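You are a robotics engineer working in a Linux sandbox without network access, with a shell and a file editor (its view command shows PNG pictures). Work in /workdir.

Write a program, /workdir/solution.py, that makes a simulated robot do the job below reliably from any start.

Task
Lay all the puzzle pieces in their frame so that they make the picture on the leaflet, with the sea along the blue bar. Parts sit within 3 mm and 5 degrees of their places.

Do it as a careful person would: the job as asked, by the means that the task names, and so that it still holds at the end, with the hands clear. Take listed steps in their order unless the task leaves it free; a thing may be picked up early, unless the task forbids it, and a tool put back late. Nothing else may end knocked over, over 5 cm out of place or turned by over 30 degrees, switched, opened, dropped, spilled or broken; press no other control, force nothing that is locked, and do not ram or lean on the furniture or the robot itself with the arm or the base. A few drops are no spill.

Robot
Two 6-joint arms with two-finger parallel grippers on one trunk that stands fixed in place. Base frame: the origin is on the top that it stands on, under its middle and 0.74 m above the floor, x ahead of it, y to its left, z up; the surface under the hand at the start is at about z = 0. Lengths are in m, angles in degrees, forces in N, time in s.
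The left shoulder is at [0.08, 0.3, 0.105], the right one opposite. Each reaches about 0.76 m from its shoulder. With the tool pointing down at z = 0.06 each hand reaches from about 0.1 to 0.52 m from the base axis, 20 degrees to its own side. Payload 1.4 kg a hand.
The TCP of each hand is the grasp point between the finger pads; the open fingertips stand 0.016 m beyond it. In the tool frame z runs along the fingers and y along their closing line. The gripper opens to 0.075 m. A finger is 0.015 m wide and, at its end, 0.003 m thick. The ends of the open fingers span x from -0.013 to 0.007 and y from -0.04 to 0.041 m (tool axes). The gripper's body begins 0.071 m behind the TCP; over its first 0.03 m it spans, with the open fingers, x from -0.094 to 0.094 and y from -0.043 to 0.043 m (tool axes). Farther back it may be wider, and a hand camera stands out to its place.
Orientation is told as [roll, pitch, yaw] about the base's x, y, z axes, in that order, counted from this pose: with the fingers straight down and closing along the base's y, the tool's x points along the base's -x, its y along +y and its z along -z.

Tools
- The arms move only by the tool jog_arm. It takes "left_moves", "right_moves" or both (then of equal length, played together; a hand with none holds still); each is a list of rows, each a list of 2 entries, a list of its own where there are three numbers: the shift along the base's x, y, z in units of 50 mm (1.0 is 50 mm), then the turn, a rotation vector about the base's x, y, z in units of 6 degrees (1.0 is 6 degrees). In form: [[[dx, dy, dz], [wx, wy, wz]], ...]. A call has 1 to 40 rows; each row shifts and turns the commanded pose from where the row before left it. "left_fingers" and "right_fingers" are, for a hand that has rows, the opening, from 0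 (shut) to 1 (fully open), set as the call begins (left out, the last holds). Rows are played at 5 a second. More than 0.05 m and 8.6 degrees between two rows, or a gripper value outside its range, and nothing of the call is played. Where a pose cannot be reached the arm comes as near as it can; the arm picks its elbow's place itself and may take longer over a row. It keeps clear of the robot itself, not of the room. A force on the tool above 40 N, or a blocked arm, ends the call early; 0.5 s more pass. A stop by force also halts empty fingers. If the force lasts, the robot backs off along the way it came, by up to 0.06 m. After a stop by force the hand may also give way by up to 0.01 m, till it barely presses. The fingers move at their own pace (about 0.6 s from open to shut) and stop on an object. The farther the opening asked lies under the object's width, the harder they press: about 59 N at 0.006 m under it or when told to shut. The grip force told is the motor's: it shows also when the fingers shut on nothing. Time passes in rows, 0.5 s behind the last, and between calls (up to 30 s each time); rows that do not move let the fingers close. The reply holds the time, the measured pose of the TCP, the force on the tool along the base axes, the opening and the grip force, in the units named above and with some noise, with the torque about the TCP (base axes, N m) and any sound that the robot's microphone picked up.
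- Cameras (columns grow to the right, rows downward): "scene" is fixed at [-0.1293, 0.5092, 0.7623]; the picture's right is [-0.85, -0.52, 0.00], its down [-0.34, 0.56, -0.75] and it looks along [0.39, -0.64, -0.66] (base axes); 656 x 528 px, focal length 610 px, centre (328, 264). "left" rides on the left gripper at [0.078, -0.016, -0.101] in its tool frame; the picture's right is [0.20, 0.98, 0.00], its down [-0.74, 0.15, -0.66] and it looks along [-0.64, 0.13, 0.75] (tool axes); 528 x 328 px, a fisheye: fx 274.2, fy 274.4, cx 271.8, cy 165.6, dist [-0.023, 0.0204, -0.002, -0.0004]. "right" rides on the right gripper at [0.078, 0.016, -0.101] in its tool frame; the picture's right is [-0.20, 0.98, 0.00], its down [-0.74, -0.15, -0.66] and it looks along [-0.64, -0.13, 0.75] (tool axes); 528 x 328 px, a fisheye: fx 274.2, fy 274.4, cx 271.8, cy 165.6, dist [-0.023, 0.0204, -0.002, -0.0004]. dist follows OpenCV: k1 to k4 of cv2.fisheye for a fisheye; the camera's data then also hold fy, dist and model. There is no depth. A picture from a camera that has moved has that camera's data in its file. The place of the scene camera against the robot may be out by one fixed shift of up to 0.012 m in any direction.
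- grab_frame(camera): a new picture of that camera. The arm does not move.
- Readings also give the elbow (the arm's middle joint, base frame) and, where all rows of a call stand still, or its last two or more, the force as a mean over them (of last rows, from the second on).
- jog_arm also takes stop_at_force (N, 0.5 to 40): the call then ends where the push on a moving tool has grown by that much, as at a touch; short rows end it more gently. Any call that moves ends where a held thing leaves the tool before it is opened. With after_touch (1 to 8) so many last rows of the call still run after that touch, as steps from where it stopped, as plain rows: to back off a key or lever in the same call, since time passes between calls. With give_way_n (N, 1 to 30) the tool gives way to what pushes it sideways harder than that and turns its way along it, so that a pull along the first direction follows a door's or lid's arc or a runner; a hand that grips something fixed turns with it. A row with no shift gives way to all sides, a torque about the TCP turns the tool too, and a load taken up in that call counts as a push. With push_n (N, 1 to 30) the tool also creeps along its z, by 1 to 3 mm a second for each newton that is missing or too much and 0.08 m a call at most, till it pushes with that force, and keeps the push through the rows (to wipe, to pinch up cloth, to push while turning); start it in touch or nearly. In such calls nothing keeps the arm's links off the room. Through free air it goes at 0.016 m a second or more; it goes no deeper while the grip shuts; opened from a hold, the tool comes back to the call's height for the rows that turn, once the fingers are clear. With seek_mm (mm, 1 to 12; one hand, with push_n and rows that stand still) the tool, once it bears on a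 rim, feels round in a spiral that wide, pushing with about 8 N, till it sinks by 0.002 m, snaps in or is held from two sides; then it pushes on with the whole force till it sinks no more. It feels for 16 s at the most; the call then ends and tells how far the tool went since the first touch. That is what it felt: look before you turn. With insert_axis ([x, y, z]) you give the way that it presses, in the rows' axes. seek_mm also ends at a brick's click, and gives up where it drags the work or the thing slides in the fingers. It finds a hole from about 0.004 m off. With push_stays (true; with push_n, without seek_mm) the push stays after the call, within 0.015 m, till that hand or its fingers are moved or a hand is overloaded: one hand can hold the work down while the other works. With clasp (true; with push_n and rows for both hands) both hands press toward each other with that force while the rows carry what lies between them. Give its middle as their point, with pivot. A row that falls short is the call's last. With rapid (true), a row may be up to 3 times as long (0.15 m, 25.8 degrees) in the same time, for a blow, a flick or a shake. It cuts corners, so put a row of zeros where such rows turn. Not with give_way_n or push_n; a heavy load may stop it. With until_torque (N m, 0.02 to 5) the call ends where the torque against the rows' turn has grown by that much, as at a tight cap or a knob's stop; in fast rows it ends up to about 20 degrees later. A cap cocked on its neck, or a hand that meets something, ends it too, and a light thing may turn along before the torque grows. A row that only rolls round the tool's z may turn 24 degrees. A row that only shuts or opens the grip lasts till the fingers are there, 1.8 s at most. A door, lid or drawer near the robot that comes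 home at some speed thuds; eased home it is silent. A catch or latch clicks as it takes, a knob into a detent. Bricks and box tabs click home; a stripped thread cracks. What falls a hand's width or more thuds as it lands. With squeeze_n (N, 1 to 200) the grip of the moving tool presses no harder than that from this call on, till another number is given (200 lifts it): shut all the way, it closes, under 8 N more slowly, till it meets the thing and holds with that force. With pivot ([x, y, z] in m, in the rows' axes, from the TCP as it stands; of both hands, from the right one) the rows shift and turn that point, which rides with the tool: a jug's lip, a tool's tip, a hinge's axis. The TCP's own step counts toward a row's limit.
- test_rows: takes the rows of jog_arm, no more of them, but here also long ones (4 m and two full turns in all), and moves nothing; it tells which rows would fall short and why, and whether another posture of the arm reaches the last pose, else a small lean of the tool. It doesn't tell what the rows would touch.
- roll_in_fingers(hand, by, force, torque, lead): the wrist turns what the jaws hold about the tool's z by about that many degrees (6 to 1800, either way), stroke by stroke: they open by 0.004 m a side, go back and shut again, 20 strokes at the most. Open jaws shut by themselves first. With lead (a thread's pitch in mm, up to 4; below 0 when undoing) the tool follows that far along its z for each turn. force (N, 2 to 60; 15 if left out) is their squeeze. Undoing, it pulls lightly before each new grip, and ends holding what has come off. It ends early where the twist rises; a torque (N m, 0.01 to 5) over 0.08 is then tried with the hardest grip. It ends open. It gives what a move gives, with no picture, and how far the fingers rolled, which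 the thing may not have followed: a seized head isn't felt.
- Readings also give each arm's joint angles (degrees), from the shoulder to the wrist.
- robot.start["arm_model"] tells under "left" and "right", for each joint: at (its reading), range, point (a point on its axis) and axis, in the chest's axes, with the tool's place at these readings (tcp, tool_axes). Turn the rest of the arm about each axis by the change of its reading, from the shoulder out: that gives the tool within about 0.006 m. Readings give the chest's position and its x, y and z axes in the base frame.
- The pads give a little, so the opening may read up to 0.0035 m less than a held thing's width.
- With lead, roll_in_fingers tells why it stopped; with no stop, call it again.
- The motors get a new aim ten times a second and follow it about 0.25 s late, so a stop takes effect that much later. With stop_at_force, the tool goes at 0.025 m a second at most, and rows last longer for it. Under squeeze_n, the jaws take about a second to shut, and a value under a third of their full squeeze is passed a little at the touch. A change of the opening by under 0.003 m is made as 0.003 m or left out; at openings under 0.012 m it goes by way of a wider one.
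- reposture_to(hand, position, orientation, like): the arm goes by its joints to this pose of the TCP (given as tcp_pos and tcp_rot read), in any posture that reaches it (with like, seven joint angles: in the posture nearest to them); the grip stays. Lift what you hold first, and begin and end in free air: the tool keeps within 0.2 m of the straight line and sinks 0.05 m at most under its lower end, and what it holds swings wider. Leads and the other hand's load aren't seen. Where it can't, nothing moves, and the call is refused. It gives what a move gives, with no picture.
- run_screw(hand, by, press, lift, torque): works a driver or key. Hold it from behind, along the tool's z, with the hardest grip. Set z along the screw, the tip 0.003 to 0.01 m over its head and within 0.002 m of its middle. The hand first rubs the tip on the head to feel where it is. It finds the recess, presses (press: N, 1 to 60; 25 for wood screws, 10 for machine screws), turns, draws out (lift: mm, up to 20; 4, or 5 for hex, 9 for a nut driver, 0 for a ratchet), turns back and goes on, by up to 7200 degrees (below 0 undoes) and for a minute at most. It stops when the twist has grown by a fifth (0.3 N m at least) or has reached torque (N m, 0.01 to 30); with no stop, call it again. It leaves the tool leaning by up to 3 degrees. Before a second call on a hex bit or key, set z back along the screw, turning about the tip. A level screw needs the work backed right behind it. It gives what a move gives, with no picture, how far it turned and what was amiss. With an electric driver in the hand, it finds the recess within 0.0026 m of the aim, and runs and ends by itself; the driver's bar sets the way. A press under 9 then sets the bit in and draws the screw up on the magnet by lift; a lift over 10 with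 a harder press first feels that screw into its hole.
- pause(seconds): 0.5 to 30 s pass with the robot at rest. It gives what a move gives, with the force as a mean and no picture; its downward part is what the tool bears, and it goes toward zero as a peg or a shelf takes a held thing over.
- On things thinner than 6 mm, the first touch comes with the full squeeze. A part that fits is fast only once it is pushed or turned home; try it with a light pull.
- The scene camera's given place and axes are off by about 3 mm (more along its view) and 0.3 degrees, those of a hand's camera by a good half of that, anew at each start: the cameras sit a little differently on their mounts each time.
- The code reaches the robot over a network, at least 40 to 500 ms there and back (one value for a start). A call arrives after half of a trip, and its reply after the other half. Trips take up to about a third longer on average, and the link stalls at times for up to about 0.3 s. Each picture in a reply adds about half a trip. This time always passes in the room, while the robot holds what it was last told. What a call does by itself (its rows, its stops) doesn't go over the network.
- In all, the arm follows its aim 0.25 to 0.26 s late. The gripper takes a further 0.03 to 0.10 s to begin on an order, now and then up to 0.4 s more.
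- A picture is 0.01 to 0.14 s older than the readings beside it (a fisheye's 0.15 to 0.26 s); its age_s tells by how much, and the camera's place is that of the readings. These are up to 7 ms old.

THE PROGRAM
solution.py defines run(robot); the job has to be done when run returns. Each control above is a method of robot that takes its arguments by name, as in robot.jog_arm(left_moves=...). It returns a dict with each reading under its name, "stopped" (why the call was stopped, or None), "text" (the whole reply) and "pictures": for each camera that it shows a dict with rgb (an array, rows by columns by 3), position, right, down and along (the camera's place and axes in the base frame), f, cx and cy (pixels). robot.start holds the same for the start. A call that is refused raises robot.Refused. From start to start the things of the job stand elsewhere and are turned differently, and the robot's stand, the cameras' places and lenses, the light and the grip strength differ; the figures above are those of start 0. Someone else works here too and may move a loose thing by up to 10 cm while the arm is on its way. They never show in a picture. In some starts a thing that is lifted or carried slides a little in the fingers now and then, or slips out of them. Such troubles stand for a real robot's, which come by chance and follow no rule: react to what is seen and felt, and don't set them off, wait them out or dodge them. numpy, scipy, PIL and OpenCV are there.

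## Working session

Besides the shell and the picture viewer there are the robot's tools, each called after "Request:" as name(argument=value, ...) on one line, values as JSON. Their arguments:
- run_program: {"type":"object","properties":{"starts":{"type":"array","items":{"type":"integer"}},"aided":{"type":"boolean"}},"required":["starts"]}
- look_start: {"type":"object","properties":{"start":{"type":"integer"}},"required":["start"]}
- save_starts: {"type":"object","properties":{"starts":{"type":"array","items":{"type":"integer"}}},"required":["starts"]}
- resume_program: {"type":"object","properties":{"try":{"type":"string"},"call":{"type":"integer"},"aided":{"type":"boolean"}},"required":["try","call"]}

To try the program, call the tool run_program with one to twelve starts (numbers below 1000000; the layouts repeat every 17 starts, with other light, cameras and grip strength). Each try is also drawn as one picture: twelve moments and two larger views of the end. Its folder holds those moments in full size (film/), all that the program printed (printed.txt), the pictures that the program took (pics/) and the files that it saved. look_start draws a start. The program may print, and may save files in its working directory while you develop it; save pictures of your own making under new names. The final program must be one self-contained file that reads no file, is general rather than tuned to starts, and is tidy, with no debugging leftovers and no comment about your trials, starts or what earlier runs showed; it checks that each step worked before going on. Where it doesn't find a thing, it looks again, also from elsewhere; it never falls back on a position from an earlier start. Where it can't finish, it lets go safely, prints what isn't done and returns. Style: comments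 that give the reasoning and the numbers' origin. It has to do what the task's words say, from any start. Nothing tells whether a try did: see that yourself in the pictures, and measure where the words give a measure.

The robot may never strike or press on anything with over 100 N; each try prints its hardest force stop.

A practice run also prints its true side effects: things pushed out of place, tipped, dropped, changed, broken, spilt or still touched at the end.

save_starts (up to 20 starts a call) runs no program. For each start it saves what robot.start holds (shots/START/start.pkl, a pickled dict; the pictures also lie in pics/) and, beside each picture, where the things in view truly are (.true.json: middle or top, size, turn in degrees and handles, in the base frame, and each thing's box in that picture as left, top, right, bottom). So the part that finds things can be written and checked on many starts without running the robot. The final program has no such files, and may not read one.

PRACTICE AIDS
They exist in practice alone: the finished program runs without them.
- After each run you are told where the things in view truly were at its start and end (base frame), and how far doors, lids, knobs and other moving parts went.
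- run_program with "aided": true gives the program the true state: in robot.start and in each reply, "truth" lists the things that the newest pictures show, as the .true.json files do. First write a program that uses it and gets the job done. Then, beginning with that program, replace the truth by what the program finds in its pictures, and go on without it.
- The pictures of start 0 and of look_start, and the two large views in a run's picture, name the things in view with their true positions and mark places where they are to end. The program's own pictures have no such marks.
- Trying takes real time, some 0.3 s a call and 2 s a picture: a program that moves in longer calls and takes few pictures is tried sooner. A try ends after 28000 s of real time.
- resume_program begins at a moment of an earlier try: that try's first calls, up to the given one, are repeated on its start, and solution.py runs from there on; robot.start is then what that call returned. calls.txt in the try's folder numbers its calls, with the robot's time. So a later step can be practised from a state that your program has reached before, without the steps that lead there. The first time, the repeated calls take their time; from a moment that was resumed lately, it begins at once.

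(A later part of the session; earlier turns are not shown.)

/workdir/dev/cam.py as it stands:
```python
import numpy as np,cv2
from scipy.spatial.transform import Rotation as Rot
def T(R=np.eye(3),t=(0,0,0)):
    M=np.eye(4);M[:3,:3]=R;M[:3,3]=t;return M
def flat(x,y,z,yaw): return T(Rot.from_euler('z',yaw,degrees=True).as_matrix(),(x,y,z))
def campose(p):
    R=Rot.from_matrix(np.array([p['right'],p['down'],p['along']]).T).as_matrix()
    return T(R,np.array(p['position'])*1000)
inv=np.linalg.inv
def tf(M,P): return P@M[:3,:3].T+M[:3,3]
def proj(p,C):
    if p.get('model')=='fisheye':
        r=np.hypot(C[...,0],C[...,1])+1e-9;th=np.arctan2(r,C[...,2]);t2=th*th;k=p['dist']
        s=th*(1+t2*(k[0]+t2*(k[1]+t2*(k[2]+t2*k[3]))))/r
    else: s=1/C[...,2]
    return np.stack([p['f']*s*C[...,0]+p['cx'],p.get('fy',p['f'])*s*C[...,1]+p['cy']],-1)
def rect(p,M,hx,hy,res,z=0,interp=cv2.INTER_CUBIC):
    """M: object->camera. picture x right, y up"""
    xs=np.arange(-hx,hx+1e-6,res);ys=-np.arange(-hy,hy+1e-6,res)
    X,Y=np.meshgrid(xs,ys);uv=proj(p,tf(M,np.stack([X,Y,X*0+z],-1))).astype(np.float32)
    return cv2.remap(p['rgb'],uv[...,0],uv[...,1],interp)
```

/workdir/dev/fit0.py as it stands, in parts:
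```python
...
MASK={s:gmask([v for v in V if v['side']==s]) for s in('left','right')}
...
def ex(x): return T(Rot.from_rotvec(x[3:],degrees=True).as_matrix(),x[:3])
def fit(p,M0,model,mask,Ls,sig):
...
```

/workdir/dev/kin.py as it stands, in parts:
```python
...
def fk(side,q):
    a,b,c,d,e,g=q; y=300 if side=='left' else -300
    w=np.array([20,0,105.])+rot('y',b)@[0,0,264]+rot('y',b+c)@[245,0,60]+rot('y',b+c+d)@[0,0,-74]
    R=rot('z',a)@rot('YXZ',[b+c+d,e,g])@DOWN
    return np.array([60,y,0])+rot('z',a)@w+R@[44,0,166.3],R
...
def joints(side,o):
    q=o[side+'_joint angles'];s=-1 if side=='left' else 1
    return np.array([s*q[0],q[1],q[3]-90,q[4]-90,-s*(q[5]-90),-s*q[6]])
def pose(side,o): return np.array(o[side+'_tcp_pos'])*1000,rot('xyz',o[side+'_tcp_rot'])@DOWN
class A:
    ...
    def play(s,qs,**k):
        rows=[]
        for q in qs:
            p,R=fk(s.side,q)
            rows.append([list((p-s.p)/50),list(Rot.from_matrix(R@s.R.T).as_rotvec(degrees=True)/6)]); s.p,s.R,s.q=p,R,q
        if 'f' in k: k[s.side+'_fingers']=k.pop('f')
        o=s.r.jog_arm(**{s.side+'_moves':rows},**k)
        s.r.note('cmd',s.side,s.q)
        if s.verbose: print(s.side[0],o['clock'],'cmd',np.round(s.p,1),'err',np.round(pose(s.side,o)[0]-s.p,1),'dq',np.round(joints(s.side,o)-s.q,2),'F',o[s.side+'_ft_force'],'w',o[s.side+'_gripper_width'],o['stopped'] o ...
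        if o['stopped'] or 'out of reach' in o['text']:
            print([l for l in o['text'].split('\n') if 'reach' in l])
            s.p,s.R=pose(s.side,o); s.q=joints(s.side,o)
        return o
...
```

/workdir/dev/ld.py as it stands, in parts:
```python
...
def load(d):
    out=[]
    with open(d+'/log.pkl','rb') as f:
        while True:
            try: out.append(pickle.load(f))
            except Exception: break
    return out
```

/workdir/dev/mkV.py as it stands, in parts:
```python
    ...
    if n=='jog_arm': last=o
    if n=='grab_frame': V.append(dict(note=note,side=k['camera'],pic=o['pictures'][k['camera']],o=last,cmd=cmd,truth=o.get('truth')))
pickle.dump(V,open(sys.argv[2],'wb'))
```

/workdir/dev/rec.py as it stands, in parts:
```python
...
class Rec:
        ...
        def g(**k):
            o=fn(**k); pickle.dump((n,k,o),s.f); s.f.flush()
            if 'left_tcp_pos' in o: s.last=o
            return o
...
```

View /workdir/dev/a.png

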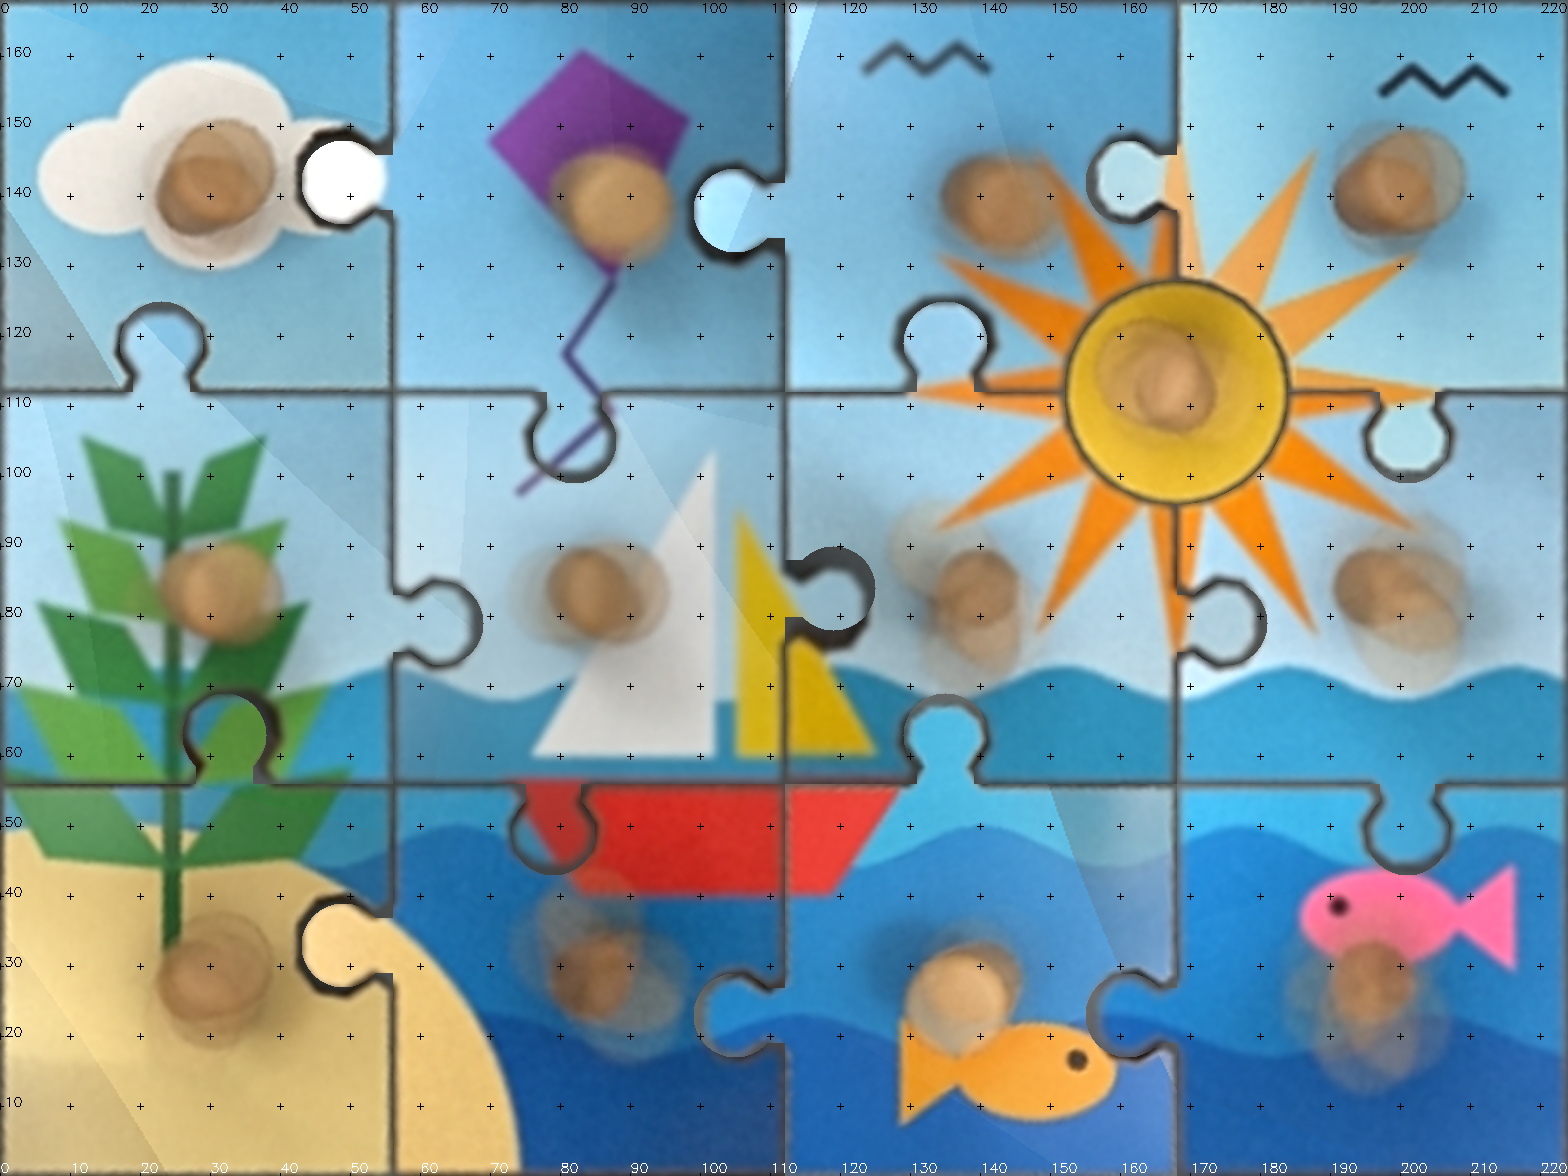

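View /workdir/dev/b.png

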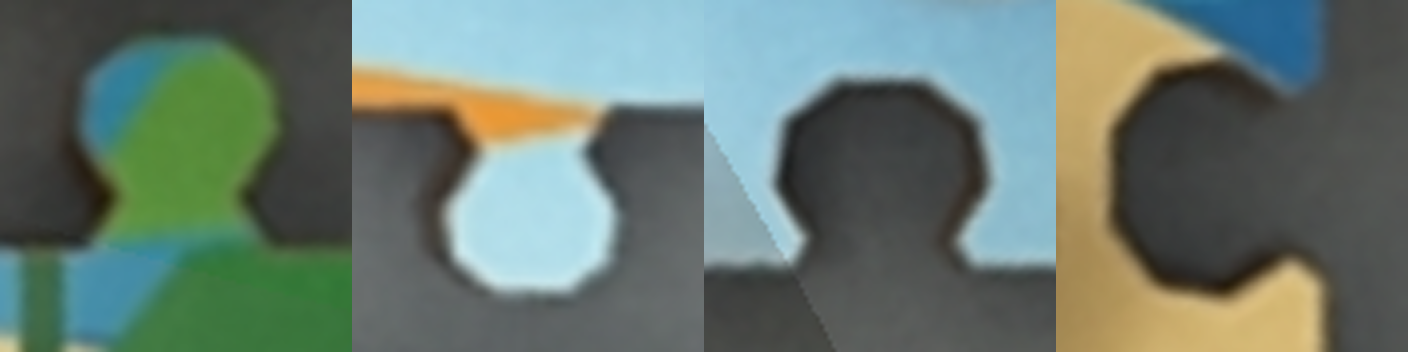

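```bash
cd /workdir; cat > dev/fit3.py <<'EOF'
from fit0 import *
from scipy.optimize import least_squares
PF=pickle.load(open('dev/PF.pkl','rb'))
def oval(x,y,a,b): t=np.linspace(0,2*np.pi,int(12+3*round((a+b)/20)*10),endpoint=False);return [np.c_[x+a*np.cos(t),y+b*np.sin(t)]]
def poly(*v): return [np.reshape(v,(-1,2))]
def stroke(w,*v):
    v=np.reshape(v,(-1,2));o=[]
    for a,b in zip(v,v[1:]):
        n=(b-a)[::-1]*[1,-1]*w/2/np.linalg.norm(b-a);o.append(np.array([a+n,b+n,b-n,a-n]))
    return o
def wave(y,h,per,cr):
    x=np.arange(-4,230,2.);return [np.r_[np.c_[x,y+h*np.cos(2*np.pi*(x-cr)/per)],[[228,-4],[-4,-4]]]]
def rays(x,y,tip,w): return [np.array([[15,-w],[tip,0],[15,w]])@flat(0,0,0,a)[:2,:2].T+[x,y] for a in range(0,360,30)]
def leaves(x,y,w,a,b,c,d,e): return [np.array([[0,0],[a*w*s,b],[w*s,c],[d*w*s,e]])+[x,y] for s in(1,-1)]
W=(240,238,235);DG=(50,135,60);LG=(105,175,70);OR=(250,160,45);PK=(250,115,165);DK=(35,45,60)
S=[[rays,[168,112,40,3.8],(250,145,30)],[oval,[168,112,16,16],(245,205,40)],
[oval,[16,142.8,10.5,8.3],W],[oval,[29.2,149.5,12.3,10],W],[oval,[44.5,142.8,11.5,8.3],W],[oval,[30.5,137.5,10,8],W],
[stroke,[1.3,88.3,128,81,117.3,87.3,108.8,73.8,97.3],(80,50,130)],[poly,[83.3,161,98.7,151,88.3,128,69.5,147.8],(135,60,160)],
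[stroke,[1.4,123.5,157.5,128,161.5,132.3,157.7,136.7,161.5,141.2,157.7],DK],[stroke,[1.4,197.4,154.3,201.9,158.3,206.2,154.5,210.6,158.3,215.1,154.5],DK],
[wave,[70.3,2.4,32,120],(55,160,200)],[wave,[47,2.7,37.3,140.3],(35,125,195)],[wave,[20,3,44.8,114],(30,90,170)],
[oval,[17,-3,57,53],(238,210,135)],[poly,[72,56.7,129,56.7,119,40,83,40],(220,50,45)],[poly,[76,60,102.3,60,102.3,104.5],W],[poly,[105,60,125.5,60,105,96],(235,200,35)],
[oval,[148,15,11.3,7],OR],[poly,[138,15,128.5,23,128.5,7],OR],[oval,[154,16.5,1.5,1.5],DK],
[oval,[197,37,11.3,7],PK],[poly,[207,37,216.7,44.7,216.7,29.3],PK],[oval,[191.3,38.5,1.5,1.5],DK]]
S+=[[leaves,[24.6,44+11.7*i,26-3.2*i,.7,1.7,15,.35,11.7],LG if i%2 else DG] for i in range(5)]+[[stroke,[2.5,24.6,28,24.6,100.8],(35,115,50)]]
J={(1,0):[5,1.1,1.1],(2,1):[-5,1,1],(3,2):[-5,1,1],(4,5):[-5,1,1],(5,6):[-2,1,1],(6,7):[-5,1,1],(9,8):[2.5,1.1,1.1],(10,9):[-2.5,1.1,1.1],(11,10):[2.5,1,1],
(0,4):[5,1.1,1.1],(5,1):[-5,1,1],(2,6):[-5,1,1],(7,3):[5,1,1],(4,8):[-5,1,1],(9,5):[-2.5,1,1],(6,10):[-5,1.1,1.1],(11,7):[5,1,1]}
G=np.r_[[.5,5.5,3.9,2.4,6,6.2,5.5,9.4,2.4,11.8,16],np.ravel(list(J.values()))]
cen=lambda k:np.array([(k%4+.5)*56,(k//4+.5)*56] if k<12 else [168,112.])
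def outline(k,G):
    if k==12: t=np.arange(32)*np.pi/16;return np.c_[np.cos(t),np.sin(t)]*G[10]
    JJ=dict(zip(J,G[11:].reshape(-1,3)));h=np.r_[G[1],0,G[2:10]].reshape(-1,2);tab=np.r_[h*[-1,1],h[::-1]];o=[]
    for n,st in(((0,-1),-4),((1,0),1),((0,1),4),((-1,0),-1)):
        n=np.array(n);t=np.array([-n[1],n[0]]);c=28.*(n-t)
        if np.allclose(c+cen(k),cen(12)): o+=[c+G[10]*(-n*np.cos(a)+t*np.sin(a)) for a in np.linspace(0,np.pi/2,9)]
        else:o.append(c)
        for key,s in(((k,k+st),1),((k+st,k),-1)):
            if key in JJ: off,a,b=JJ[key];o+=[n*(28+s*u*b)+t*v*a+abs(t)*off for v,u in tab]
    return np.array(o)
def plan(v):
    I=[];F=[]
    for i,l in enumerate(np.linalg.norm(np.roll(v,-1,0)-v,axis=1)):
        n=max(1,int(l/1.3)-1);I+=[i]*n;F+=list((np.arange(n)+1)/(n+1))
    return np.array(I),np.array(F)
def samp(v,pl):
    I,F=pl;d=(np.roll(v,-1,0)-v)[I];n=d[:,::-1]*[1,-1]/np.linalg.norm(d,axis=1)[:,None];return v[I]+d*F[:,None],n
def paint(s=8):
    y=(np.arange(176*s)/s-4)[:,None,None];im=(np.array([205,228,240])+(y-70)/98*np.array([-95,-38,-10])+np.zeros((1,232*s,1))).clip(0,255).astype(np.uint8)
    for f,a,c in S:
        for v in f(*a): cv2.fillPoly(im,[np.round((v+4)*s*16).astype(np.int32)],c,shift=4)
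    return im
z3=lambda a:np.c_[a,np.zeros(len(a))]
Ms=[M for k,v,M in PF]
for rnd in range(7):
    im=paint();col=lambda P:im[np.clip((P[:,1]+4)*8+.5,0,1407).astype(int),np.clip((P[:,0]+4)*8+.5,0,1855).astype(int)].astype(float)
    PL=[[plan(v) for v in f(*a)] for f,a,c in S]
    pts=lambda i,a:[np.concatenate(x) for x in zip(*[samp(v,pl) for v,pl in zip(S[i][0](*a),PL[i])])]
    OP=[plan(outline(k,G)) for k in range(13)]
    def opts(k,G): p,n=samp(outline(k,G),OP[k]);return p-n*G[0],n
    obs={};fr=[]
    for j,(k,v,_) in enumerate(PF):
        P,N=opts(k,G);D=col(P-N+cen(k))-60;lab=[(-1-k,i) for i in range(len(P))];ol=outline(k,G).astype(np.float32)
        for i in range(len(S)):
            p,n=pts(i,S[i][1]);d=col(p-.5*n)-col(p+.5*n);p=p-cen(k)
            m=[a for a in np.where((abs(p).max(1)<42)&(np.linalg.norm(d,axis=1)>25))[0] if cv2.pointPolygonTest(ol,tuple(p[a]),True)>2]
            P=np.r_[P,p[m]];N=np.r_[N,n[m]];D=np.r_[D,d[m]];lab+=[(i,a) for a in m]
        cam=inv(Ms[j])[:3,3];e=-cam[:2]*18/(cam[2]-18);t=np.clip(P@e/(e@e),0,1);m=np.linalg.norm(P-t[:,None]*e,axis=1)>9
        P,N,D,lab=z3(P[m]),z3(N[m]),D[m],np.array(lab)[m]
        M,I=fit(v['pic'],Ms[j],lambda c:(P,N,D,lab),MASK[v['side']],(3,2) if rnd else (3,3),np.array([10,10,5,2,2,3.]));Ms[j]=M;fr.append((I['frac'],np.median(abs(I['r'][I['w0']>0]))))
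        sc=((proj(v['pic'],tf(M,P+.1*N))-proj(v['pic'],tf(M,P)))*I['n']).sum(1)*10
        Q=P-N*(I['r']/sc)[:,None]
        for (i,a),q,w in zip(lab,Q,I['w0']):
            if w>.4: obs.setdefault(i,[]).append((a,*q[:2]))
    print(np.mean(fr,0),np.min(fr,0))
    obs={i:np.array(o) for i,o in obs.items()}
    def dist(pn,o): a=o[:,0].astype(int);return ((pn[0][a]-o[:,1:])*pn[1][a]).sum(1)
    for i in obs:
        if i>=0: a0=np.array(S[i][1],float);S[i][1]=least_squares(lambda a:np.r_[dist(pts(i,a),obs[i]),(a-a0)*.15],a0,loss='soft_l1',f_scale=.15).x
    G=least_squares(lambda g:np.concatenate([dist(opts(k,g),obs[-1-k]) for k in range(13)]+[(g-G)*.2]),G,loss='soft_l1',f_scale=.15).x
for f,a,c in S: print(f.__name__,np.array(a))
print(G[:11]);print({k:np.round(g,2).tolist() for k,g in zip(J,G[11:].reshape(-1,3))})
pickle.dump([(k,v,M) for (k,v,_),M in zip(PF,Ms)],open('dev/PF2.pkl','wb'))
EOF
time python3 dev/fit3.py
```

```text
[0.98 0.15] [0.91 0.04]Traceback (most recent call last):
  File "/workdir/dev/fit3.py", line 77, in <module>
    if i>=0: a0=np.array(S[i][1],float);S[i][1]=least_squares(lambda a:np.r_[dist(pts(i,a),obs[i]),(a-a0)*.15],a0,loss='soft_l1',f_scale=.15).x
                                                ~~~~~~~~~~~~~^^^^^^^^^^^^^^^^^^^^^^^^^^^^^^^^^^^^^^^^^^^^^^^^^^^^^^^^^^^^^^^^^^^^^^^^^^^^^^^^
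    return func(*args, **kwargs)
    result = trf(vector_fun.fun, vector_fun.jac, x0, f0, J0, lb, ub, ftol, xtol,
                 gtol, max_nfev, x_scale, loss_function, tr_solver,
                 tr_options.copy(), verbose, callback=callback_wrapped)
    return trf_no_bounds(
        fun, jac, x0, f0, J0, ftol, xtol, gtol, max_nfev, x_scale,
        loss_function, tr_solver, tr_options, verbose, callback=callback)
    f_new = fun(x_new)
    self._update_fun()
    ~~~~~~~~~~~~~~~~^^
    self.f = self.fun_wrapped(xp_copy(self.x))
             ~~~~~~~~~~~~~~~~^^^^^^^^^^^^^^^^^
    return np.atleast_1d(self.fun(x))
                         ~~~~~~~~^^^
    return self.f(x, *self.args, **self.kwargs)
           ~~~~~~^^^^^^^^^^^^^^^^^^^^^^^^^^^^^^
  File "/workdir/dev/fit3.py", line 77, in <lambda>
    if i>=0: a0=np.array(S[i][1],float);S[i][1]=least_squares(lambda a:np.r_[dist(pts(i,a),obs[i]),(a-a0)*.15],a0,loss='soft_l1',f_scale=.15).x
                                                                                  ~~~^^^^^
  File "/workdir/dev/fit3.py", line 56, in <lambda>
    pts=lambda i,a:[np.concatenate(x) for x in zip(*[samp(v,pl) for v,pl in zip(S[i][0](*a),PL[i])])]
                                                     ~~~~^^^^^^
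  File "/workdir/dev/fit3.py", line 45, in samp
    I,F=pl;d=(np.roll(v,-1,0)-v)[I];n=d[:,::-1]*[1,-1]/np.linalg.norm(d,axis=1)[:,None];return v[I]+d*F[:,None],n
             ~~~~~~~~~~~~~~~~~~~^^^
IndexError: index 72 is out of bounds for axis 0 with size 72

real	0m2.362s
user	0m2.131s
sys	0m0.416s
```

```bash
cd /workdir; sed -i 's/int(12+3\*round((a+b)\/20)\*10)/12 if a<4 else 48 if a<30 else 180/' dev/fit3.py; time python3 dev/fit3.py 2>&1 | tail -50
```

```text
[0.98 0.15] [0.92 0.04]
Traceback (most recent call last):
  File "/workdir/dev/fit3.py", line 77, in <module>
    if i>=0: a0=np.array(S[i][1],float);S[i][1]=least_squares(lambda a:np.r_[dist(pts(i,a),obs[i]),(a-a0)*.15],a0,loss='soft_l1',f_scale=.15).x
                                                ~~~~~~~~~~~~~^^^^^^^^^^^^^^^^^^^^^^^^^^^^^^^^^^^^^^^^^^^^^^^^^^^^^^^^^^^^^^^^^^^^^^^^^^^^^^^^
  File "/workdir/dev/fit3.py", line 77, in <lambda>
    if i>=0: a0=np.array(S[i][1],float);S[i][1]=least_squares(lambda a:np.r_[dist(pts(i,a),obs[i]),(a-a0)*.15],a0,loss='soft_l1',f_scale=.15).x
                                                                                  ~~~^^^^^
  File "/workdir/dev/fit3.py", line 56, in <lambda>
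    pts=lambda i,a:[np.concatenate(x) for x in zip(*[samp(v,pl) for v,pl in zip(S[i][0](*a),PL[i])])]
                                                     ~~~~^^^^^^
  File "/workdir/dev/fit3.py", line 45, in samp
    I,F=pl;d=(np.roll(v,-1,0)-v)[I];n=d[:,::-1]*[1,-1]/np.linalg.norm(d,axis=1)[:,None];return v[I]+d*F[:,None],n
             ~~~~~~~~~~~~~~~~~~~^^^
IndexError: index 48 is out of bounds for axis 0 with size 48
real	0m2.174s
user	0m2.100s
sys	0m0.271s
```

```bash
cd /workdir; python3 - <<'EOF'
s=open('dev/fit3.py').read()
s=s.replace("S[i][1]=least_squares(lambda a:np.r_[dist(pts(i,a),obs[i]),(a-a0)*.15],a0,loss='soft_l1',f_scale=.15).x","S[i][1]=a0+least_squares(lambda a:np.r_[dist(pts(i,a0+a),obs[i]),a*.15],a0*0,bounds=(-.8,.8),loss='soft_l1',f_scale=.15).x")
s=s.replace("G=least_squares(lambda g:np.concatenate([dist(opts(k,g),obs[-1-k]) for k in range(13)]+[(g-G)*.2]),G,","G=G+least_squares(lambda g:np.concatenate([dist(opts(k,G+g),obs[-1-k]) for k in range(13)]+[g*.2]),G*0,")
open('dev/fit3.py','w').write(s)
EOF
time python3 dev/fit3.py 2>&1 | tail -42
```

```text
[0.98 0.15] [0.92 0.04]
[0.81 0.15] [0.57 0.04]
[0.73 0.11] [0.45 0.05]
[0.7  0.11] [0.53 0.04]
[0.68 0.09] [0.49 0.04]
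[0.67 0.09] [0.48 0.04]
[0.65 0.08] [0.47 0.04]
rays [164.   108.    45.6    2.13]
oval [168 112  16  16]
oval [ 12.  137.2   4.9  13.9]
oval [ 29.73 143.9    6.7   15.6 ]
oval [ 42.9 139.6   8.3   9.9]
oval [ 28.1  133.56   7.18  11.98]
stroke [  1.49  88.01 125.18  86.6  116.59  83.23 111.06  73.    97.78]
poly [ 84.97 166.6   95.64 145.4   83.43 124.9   74.52 149.27]
stroke [  3.72 123.15 155.12 128.85 157.46 133.07 161.72 136.13 157.88 140.19 161.91]
stroke [  3.84 196.56 152.69 203.17 153.58 208.21 157.18 209.21 155.79 213.89 159.14]
wave [ 64.7   -2.44  31.2  124.65]
wave [ 41.4   -1.26  38.1  139.5 ]
wave [ 15.2    1.88  44.8  114.  ]
oval [14.14 -7.   56.81 49.  ]
poly [ 77.6  55.9 134.6  51.1 113.4  45.6  77.4  34.4]
poly [ 70.4  57.6  96.7  65.6 107.9  98.9]
poly [ 99.4  54.4 119.9  65.6 110.6  90.4]
oval [142.4    9.4   16.9    1.88]
poly [140.41  12.54 126.9   21.4  126.06   9.58]
oval [152.63  14.1    2.6    0.13]
oval [191.4  36.2  16.9   1.4]
poly [206.13  36.95 222.3   39.1  212.7   34.9 ]
oval [190.31  36.9    1.5    0.06]
leaves [23.8  38.4  28.4   0.86  0.91 18.2   0.28 11.71]
leaves [22.99 51.11 24.39  0.86  4.11 13.6   0.41 10.11]
leaves [21.64 66.62 22.04  0.82  0.1  12.59 -0.15 10.09]
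leaves [20.82 73.5  11.81  1.29  0.9  10.82 -0.42 13.28]
leaves [20.6  85.77  9.48  0.64  2.48 17.4   0.88 14.1 ]
stroke [ 4.9 19.  33.6 30.2 95.2]
[ 0.59  5.84  3.37  1.85  5.72  6.12  4.8   9.75  2.1  11.7  15.91]
{(1, 0): [4.98, 1.23, 1.13], (2, 1): [-4.99, 1.05, 0.99], (3, 2): [-5.0, 1.07, 0.98], (4, 5): [-5.04, 1.07, 0.99], (5, 6): [-2.66, 1.08, 1.0], (6, 7): [-4.99, 1.08, 0.99], (9, 8): [2.51, 1.23, 1.13], (10, 9): [-2.51, 1.22, 1.13], (11, 10): [2.56, 1.07, 0.99], (0, 4): [5.01, 1.2, 1.12], (5, 1): [-5.07, 1.07, 1.0], (2, 6): [-4.97, 1.07, 0.99], (7, 3): [4.98, 1.07, 0.99], (4, 8): [-5.05, 1.09, 0.99], (9, 5): [-2.51, 1.08, 0.99], (6, 10): [-5.01, 1.21, 1.13], (11, 7): [4.99, 1.07, 0.99]}
real	0m47.314s
user	0m58.485s
sys	0m1.510s
```

```bash
cd /workdir; sed -i 's/append((a,\*q\[:2\]))/append((a,*(q[:2]+cen(k)*(i>=0))))/' dev/fit3.py; time python3 dev/fit3.py 2>&1 | tail -42
```

```text
[0.98 0.15] [0.92 0.04]
[0.99 0.1 ] [0.94 0.04]
[0.99 0.09] [0.95 0.04]
[0.99 0.09] [0.95 0.04]
[0.99 0.08] [0.95 0.04]
[0.99 0.08] [0.95 0.04]
[0.99 0.08] [0.95 0.04]
rays [168.02 111.96  41.95   4.11]
oval [168 112  16  16]
oval [ 15.76 142.83  10.37   8.22]
oval [ 29.12 149.15  12.6   10.4 ]
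oval [ 45.01 142.82  10.1    8.25]
oval [ 30.19 138.14  10.35   8.54]
stroke [  1.63  87.64 127.78  80.71 117.49  87.45 109.2   73.88  97.34]
poly [ 82.95 161.08  98.61 151.14  87.59 127.37  69.44 147.88]
stroke [  1.78 123.24 157.7  127.78 161.32 132.11 157.82 136.63 161.38 141.13 157.74]
stroke [  1.69 197.1  154.44 201.65 158.19 206.12 154.5  210.65 158.11 215.23 154.49]
wave [ 70.47   2.39  32.05 119.91]
wave [ 47.03   3.05  37.42 139.94]
wave [ 20.2    3.    44.81 114.22]
oval [14.63  0.18 59.52 50.31]
poly [ 71.44  57.04 129.62  56.53 118.72  40.15  82.97  40.16]
poly [ 75.77  60.09 102.01  60.01 102.1  104.46]
poly [105.18  60.04 125.48  60.18 105.32  95.44]
oval [147.85  15.12  11.34   6.87]
poly [138.94  15.04 128.63  23.02 128.55   7.16]
oval [153.75  16.7    1.41   1.36]
oval [197.1   37.05  11.32   6.83]
poly [206.15  36.89 216.36  45.14 216.33  28.94]
oval [191.28  38.58   1.23   1.24]
leaves [24.66 43.74 25.96  0.7   1.69 15.16  0.34 11.53]
leaves [24.6  54.76 22.76  0.72  3.71 16.04  0.32 11.69]
leaves [24.57 67.26 19.76  0.7   2.11 15.27  0.33 11.1 ]
leaves [24.58 78.5  16.67  0.7   2.97 16.    0.31 11.38]
leaves [24.62 90.5  13.46  0.7   2.53 15.62  0.34 11.8 ]
stroke [  2.48  24.53  28.    24.49 100.76]
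[ 0.58  6.    3.41  1.79  5.73  5.95  4.96  9.66  1.98 11.51 15.91]
{(1, 0): [4.97, 1.21, 1.15], (2, 1): [-5.02, 1.04, 1.0], (3, 2): [-5.03, 1.06, 1.0], (4, 5): [-5.03, 1.06, 1.0], (5, 6): [-2.65, 1.06, 1.01], (6, 7): [-5.01, 1.06, 1.01], (9, 8): [2.52, 1.21, 1.15], (10, 9): [-2.49, 1.2, 1.15], (11, 10): [2.54, 1.05, 1.01], (0, 4): [5.02, 1.18, 1.15], (5, 1): [-5.07, 1.06, 1.01], (2, 6): [-4.98, 1.06, 1.0], (7, 3): [4.99, 1.06, 1.01], (4, 8): [-5.04, 1.07, 1.0], (9, 5): [-2.49, 1.06, 1.01], (6, 10): [-5.03, 1.2, 1.14], (11, 7): [5.0, 1.06, 1.01]}
real	0m52.568s
user	1m4.623s
sys	0m1.141s
```

```bash
cd /workdir; cat > dev/cal.py <<'EOF'
from fit0 import *
from kin import pose,joints,ik,fk
from scipy.optimize import least_squares
PF=pickle.load(open('dev/PF2.pkl','rb'))
clk={v['o']['clock'] for v in V}
for side,s10 in(('left',1),('right',1),('right',0)):
    D=[(k,v,M) for k,v,M in PF if v['side']==side and k<12 and (('truth' in v)!=s10)]
    def res(x):
        o=[]
        for k,v,M in D:
            q=joints(side,v['o']);p0,R0=fk(side,q);p,R=fk(side,q+x[:6])
            W=T(R,p)@inv(T(R0,p0))@campose(v['pic'])@T(t=x[6:9])@M
            o.append([W[2,3]-(v['note'][2]['centre'][2]*1000-6),W[0,2]*57.3*3,W[1,2]*57.3*3])
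        return np.r_[np.ravel(o),x[:6]/3,x[6:]/1.5]
    s=least_squares(res,np.zeros(9));print(side,len(D),s.x,(res(s.x*0)[:-9].reshape(-1,3)/[1,3,3]).std(0),(s.fun[:-9].reshape(-1,3)/[1,3,3]).std(0))
S=[pickle.load(open(f'shots/{i}/start.pkl','rb')) for i in range(17)]
a=[]
for side in('left','right'):
    m=np.mean([v['pic']['rgb'] for v in V if v['side']==side],0);m=(255*(m/160).clip(0,1)**.7).astype(np.uint8)
    m=cv2.resize(m[90:,60:480],None,fx=3,fy=3,interpolation=cv2.INTER_CUBIC)[:,:,::-1].copy()
    for x in range(60,480,20):
        cv2.putText(m,str(x),((x-60)*3,12),0,.4,(0,0,255))
        for y in range(100,328,20): cv2.circle(m,((x-60)*3+1,(y-90)*3+1),1,(0,0,255));cv2.putText(m,str(y),(2,(y-90)*3),0,.4,(0,0,255))
    a.append(m)
cv2.imwrite('dev/a.png',np.vstack(a))
def ground(p,u,v,z):
    d=p['right']*(u-p['cx'])/p['f']+p['down']*(v-p['cy'])/p['f']+p['along'];return (p['position']+d*(z-p['position'][2])/d[2])*1000
p=S[12]['pictures']['scene'];print([ground(p,u,v,0) for u,v in((195,412),(251,412),(223,440),(333,379),(429,425))])
EOF
python3 dev/cal.py
```

```text
left 18 [-0.    0.68 -0.44 -0.58  0.64 -1.04 -0.08 -0.18 -0.01] [1.39 0.43 0.41] [1.3  0.42 0.41]
right 20 [ 0.    0.29 -0.91 -1.5   0.53  0.02  0.22  1.94  1.55] [2.21 0.61 0.94] [0.65 0.42 0.44]
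right 17 [ 0.   -0.49  0.14 -1.69 -2.62  1.91  0.14 -0.21 -0.  ] [3.22 2.   1.13] [0.86 0.43 0.47]
[array([-3.47, 52.28,  0.  ]), array([  9.23, -57.59,   0.  ]), array([-50.52, -11.5 ,   0.  ]), array([  92.95, -211.11,    0.  ]), array([  24.34, -408.55,    0.  ])]
```

View /workdir/dev/a.png

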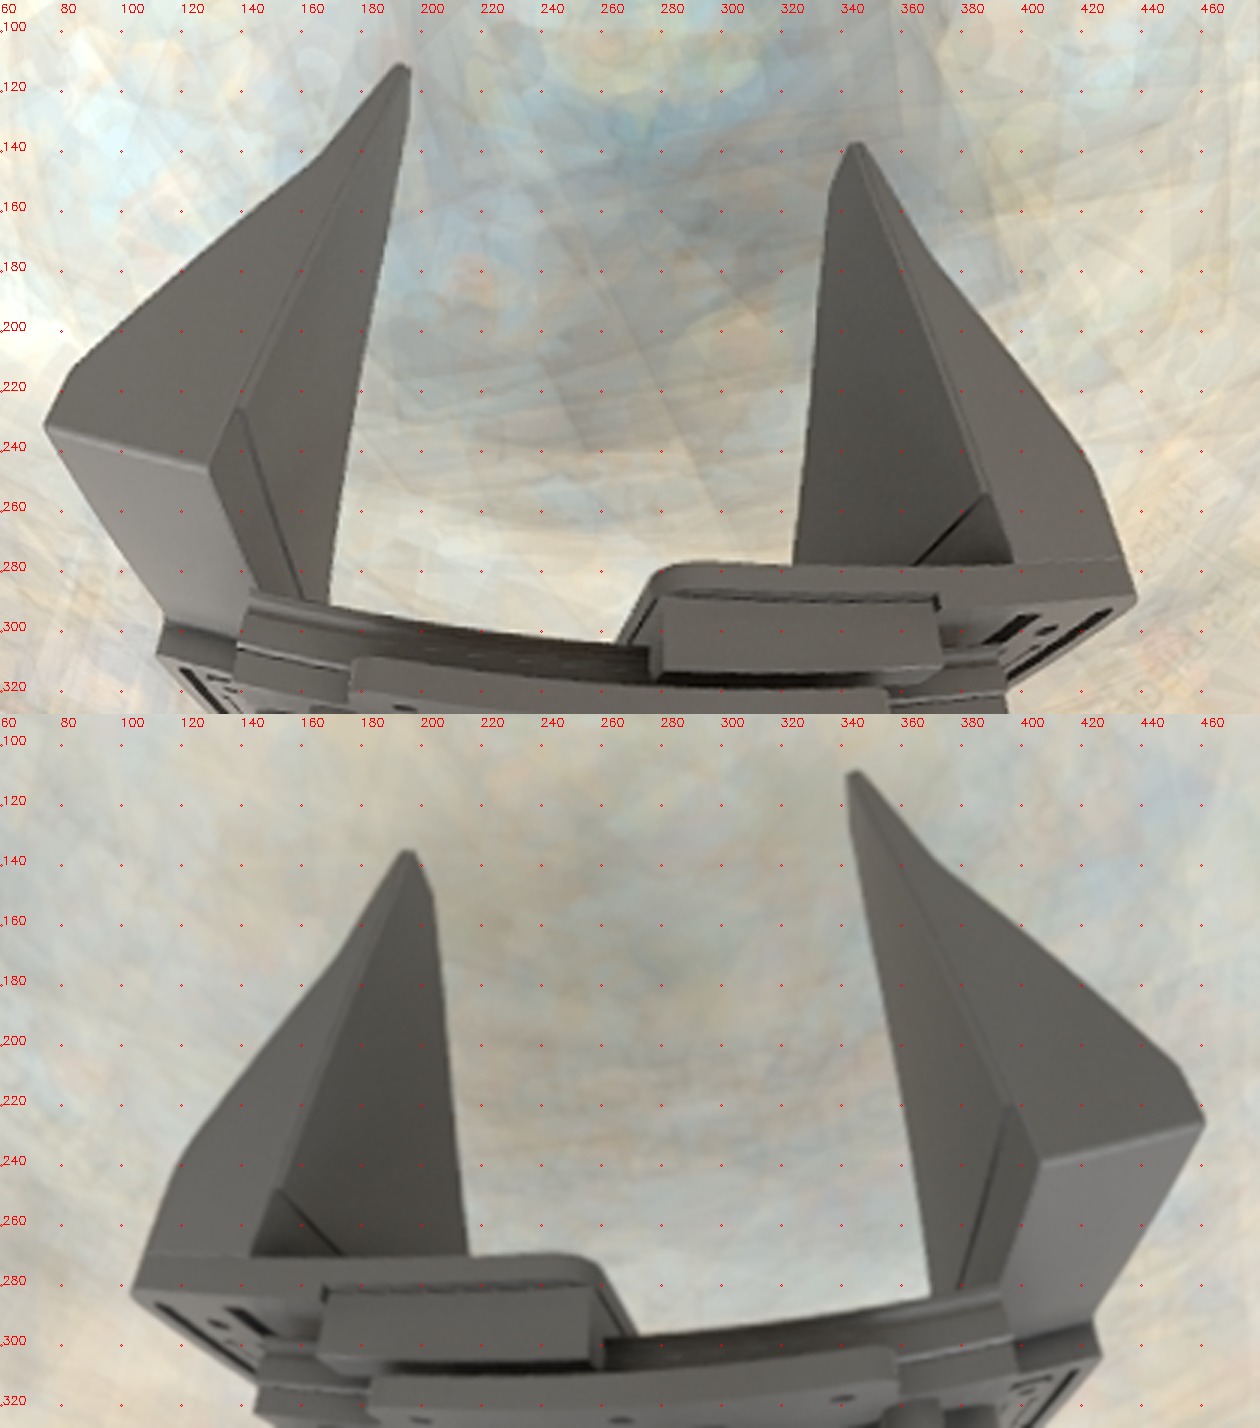

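```bash
cd /workdir; cat > dev/fing.py <<'EOF'
from fit0 import *
from kin import pose,joints,ik,fk
from scipy.optimize import least_squares
S=[pickle.load(open(f'shots/{i}/start.pkl','rb')) for i in range(17)]
MT={}
for side in('left','right'):
    Ms=[inv(T(*pose(side,s)[::-1]))@campose(s['pictures'][side]) for s in S]+[inv(T(*pose(side,v['o'])[::-1]))@campose(v['pic']) for v in V if v['side']==side]
    MT[side]=np.mean(Ms,0);print(np.round(MT[side][:3],4).tolist(),np.std(Ms,0)[:3,3],np.mean(Ms[17:],0)[:3,3])
px={('left',-1):[(333,575),(409,112),(411,70),(397,63),(325,150),(72,370),(45,425)],('left',1):[(796,540),(831,190),(848,145),(864,143),(935,258),(1092,462),(1122,558)],
('right',-1):[(467,1230),(433,895),(416,852),(400,851),(335,955),(185,1150),(148,1252)],('right',1):[(928,1275),(850,820),(846,775),(860,769),(935,858),(1180,1065),(1206,1122)]}
p=S[0]['pictures']['left']
def res(x):
    X=x.reshape(-1,3)
    return np.concatenate([(proj(p,tf(inv(MT[s]),(X+[0,37.5,0])*[1,g,1]))-(np.array(u)-[0,714*(s=='right')])/3-[60,90]).ravel() for (s,g),u in px.items()])
X=least_squares(res,np.zeros(21)).x.reshape(-1,3);print(X)
views=[(s['pictures'][side],side,s[side+'_gripper_width']*1000,2*i+j) for i,s in enumerate(S) for j,side in enumerate(('left','right'))]
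views+=[(v['pic'],'right',v['o']['right_gripper_width']*1000,9) for v in V4[:3]]*2
I=np.concatenate([[i]*n for i,n in enumerate((25,5,2,10,20,4))]);F=np.concatenate([(np.arange(n)+1)/(n+1) for n in(25,5,2,10,20,4)])
def pix(X,side,w,m,dF=0):
    P=X[I]+(X[I+1]-X[I])*(F+dF)[:,None]+[0,w/2,0]
    return proj(p,tf(inv(T(t=m[:3])@MT[side]@ex(np.r_[0,0,0,m[3:]])),np.r_[P,P*[1,-1,1]]))
m=np.zeros((34,6))
for L in(14,10,6,3,2):
    obs=[]
    for pic,side,w,k in views:
        uv=pix(X,side,w,m[k]);t=pix(X,side,w,m[k],.01)-uv;t/=np.linalg.norm(t,axis=1)[:,None];n=t[:,::-1]*[1,-1]*np.repeat([1,-1],len(I))[:,None]
        s=np.arange(-L-1,L+1.01,.25);g=(uv[:,None]+n[:,None]*s[:,None]).astype(np.float32)
        pr=cv2.remap(cv2.GaussianBlur(pic['rgb'].mean(2).astype(np.float32),(0,0),.7),g[...,0],g[...,1],cv2.INTER_CUBIC)
        d=(pr[:,8:]-pr[:,:-8])*(pr[:,:-8]<110);obs.append((uv+n*s[4:-4][d.argmax(1)][:,None],n,d.max(1)>18))
    from scipy.sparse import lil_matrix
    def res(x):
        mm=x[21:].reshape(-1,6)
        return np.concatenate([((pix(x[:21].reshape(-1,3),side,w,mm[k])-q)*n).sum(1)*ok for (pic,side,w,k),(q,n,ok) in zip(views,obs)]+[(mm/[1.6,1.6,1.6,.17,.17,.17]).ravel()*.5,(x[:21]-X.ravel())*.1])
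    sp=lil_matrix((len(views)*2*len(I)+204+21,225));sp[:,:21]=1
    for j,v in enumerate(views): sp[j*2*len(I):(j+1)*2*len(I),21+6*v[3]:27+6*v[3]]=1
    for j in range(204): sp[len(views)*2*len(I)+j,21+j]=1
    r=least_squares(res,np.r_[X.ravel(),m.ravel()],jac_sparsity=sp,loss='cauchy',f_scale=L/4,max_nfev=25,x_scale='jac');X=r.x[:21].reshape(-1,3);m=r.x[21:].reshape(-1,6)
    print(L,np.median(abs(r.fun[r.fun!=0])))
print(X);print(m.mean(0),m.std(0),abs(m).max(0),m[::2].mean(0),m[1::2].mean(0),m[[20,21,9]])
EOF
time python3 dev/fing.py
```

```text
[[0.2042, -0.7384, -0.6427, 78.5661], [0.9789, 0.1539, 0.1342, -15.8804], [-0.0002, -0.6566, 0.7543, -100.4243]] [0.16 0.31 0.2 ] [  78.56  -16.01 -100.45]
[[-0.2022, -0.7383, -0.6434, 78.0706], [0.9793, -0.1525, -0.1328, 15.6699], [-0.0001, -0.657, 0.7539, -100.3311]] [0.24 0.34 0.27] [  78.06   15.61 -100.36]
[[-42.96   0.31 -41.71]
 [ -1.37  -0.15  13.71]
 [  7.45  -0.15  14.32]
 [  9.06   2.04  13.17]
 [ 11.15   5.72 -15.61]
 [ -2.84  32.91 -44.43]
 [  3.81  27.48 -60.47]]
14 0.5055182916228294
10 0.38132285602398863
6 0.31403684194249293
3 0.2604568474500381
2 0.2397603364890094
[[-47.5    2.22 -30.95]
 [ -3.41  -1.21  11.8 ]
 [  8.72  -1.02  12.81]
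 [  7.57   2.51  15.65]
 [  9.56   6.42 -13.79]
 [  1.12  29.76 -49.12]
 [  2.59  27.12 -62.34]]
[ 0.47  0.26 -0.05  0.16  0.1   0.04] [1.4  0.54 1.49 0.13 0.17 0.63] [3.3  1.6  3.53 0.66 0.5  1.09] [ 0.18  0.11 -0.04  0.14  0.12  0.65] [ 0.77  0.41 -0.05  0.19  0.08 -0.57] [[-1.14  0.68  1.83  0.1   0.24  0.54]
 [-0.82  0.58 -0.51  0.15  0.17 -0.39]
 [ 3.3   0.2  -0.59 -0.06  0.02 -0.35]]
real	0m15.112s
user	0m15.019s
sys	0m0.192s
```

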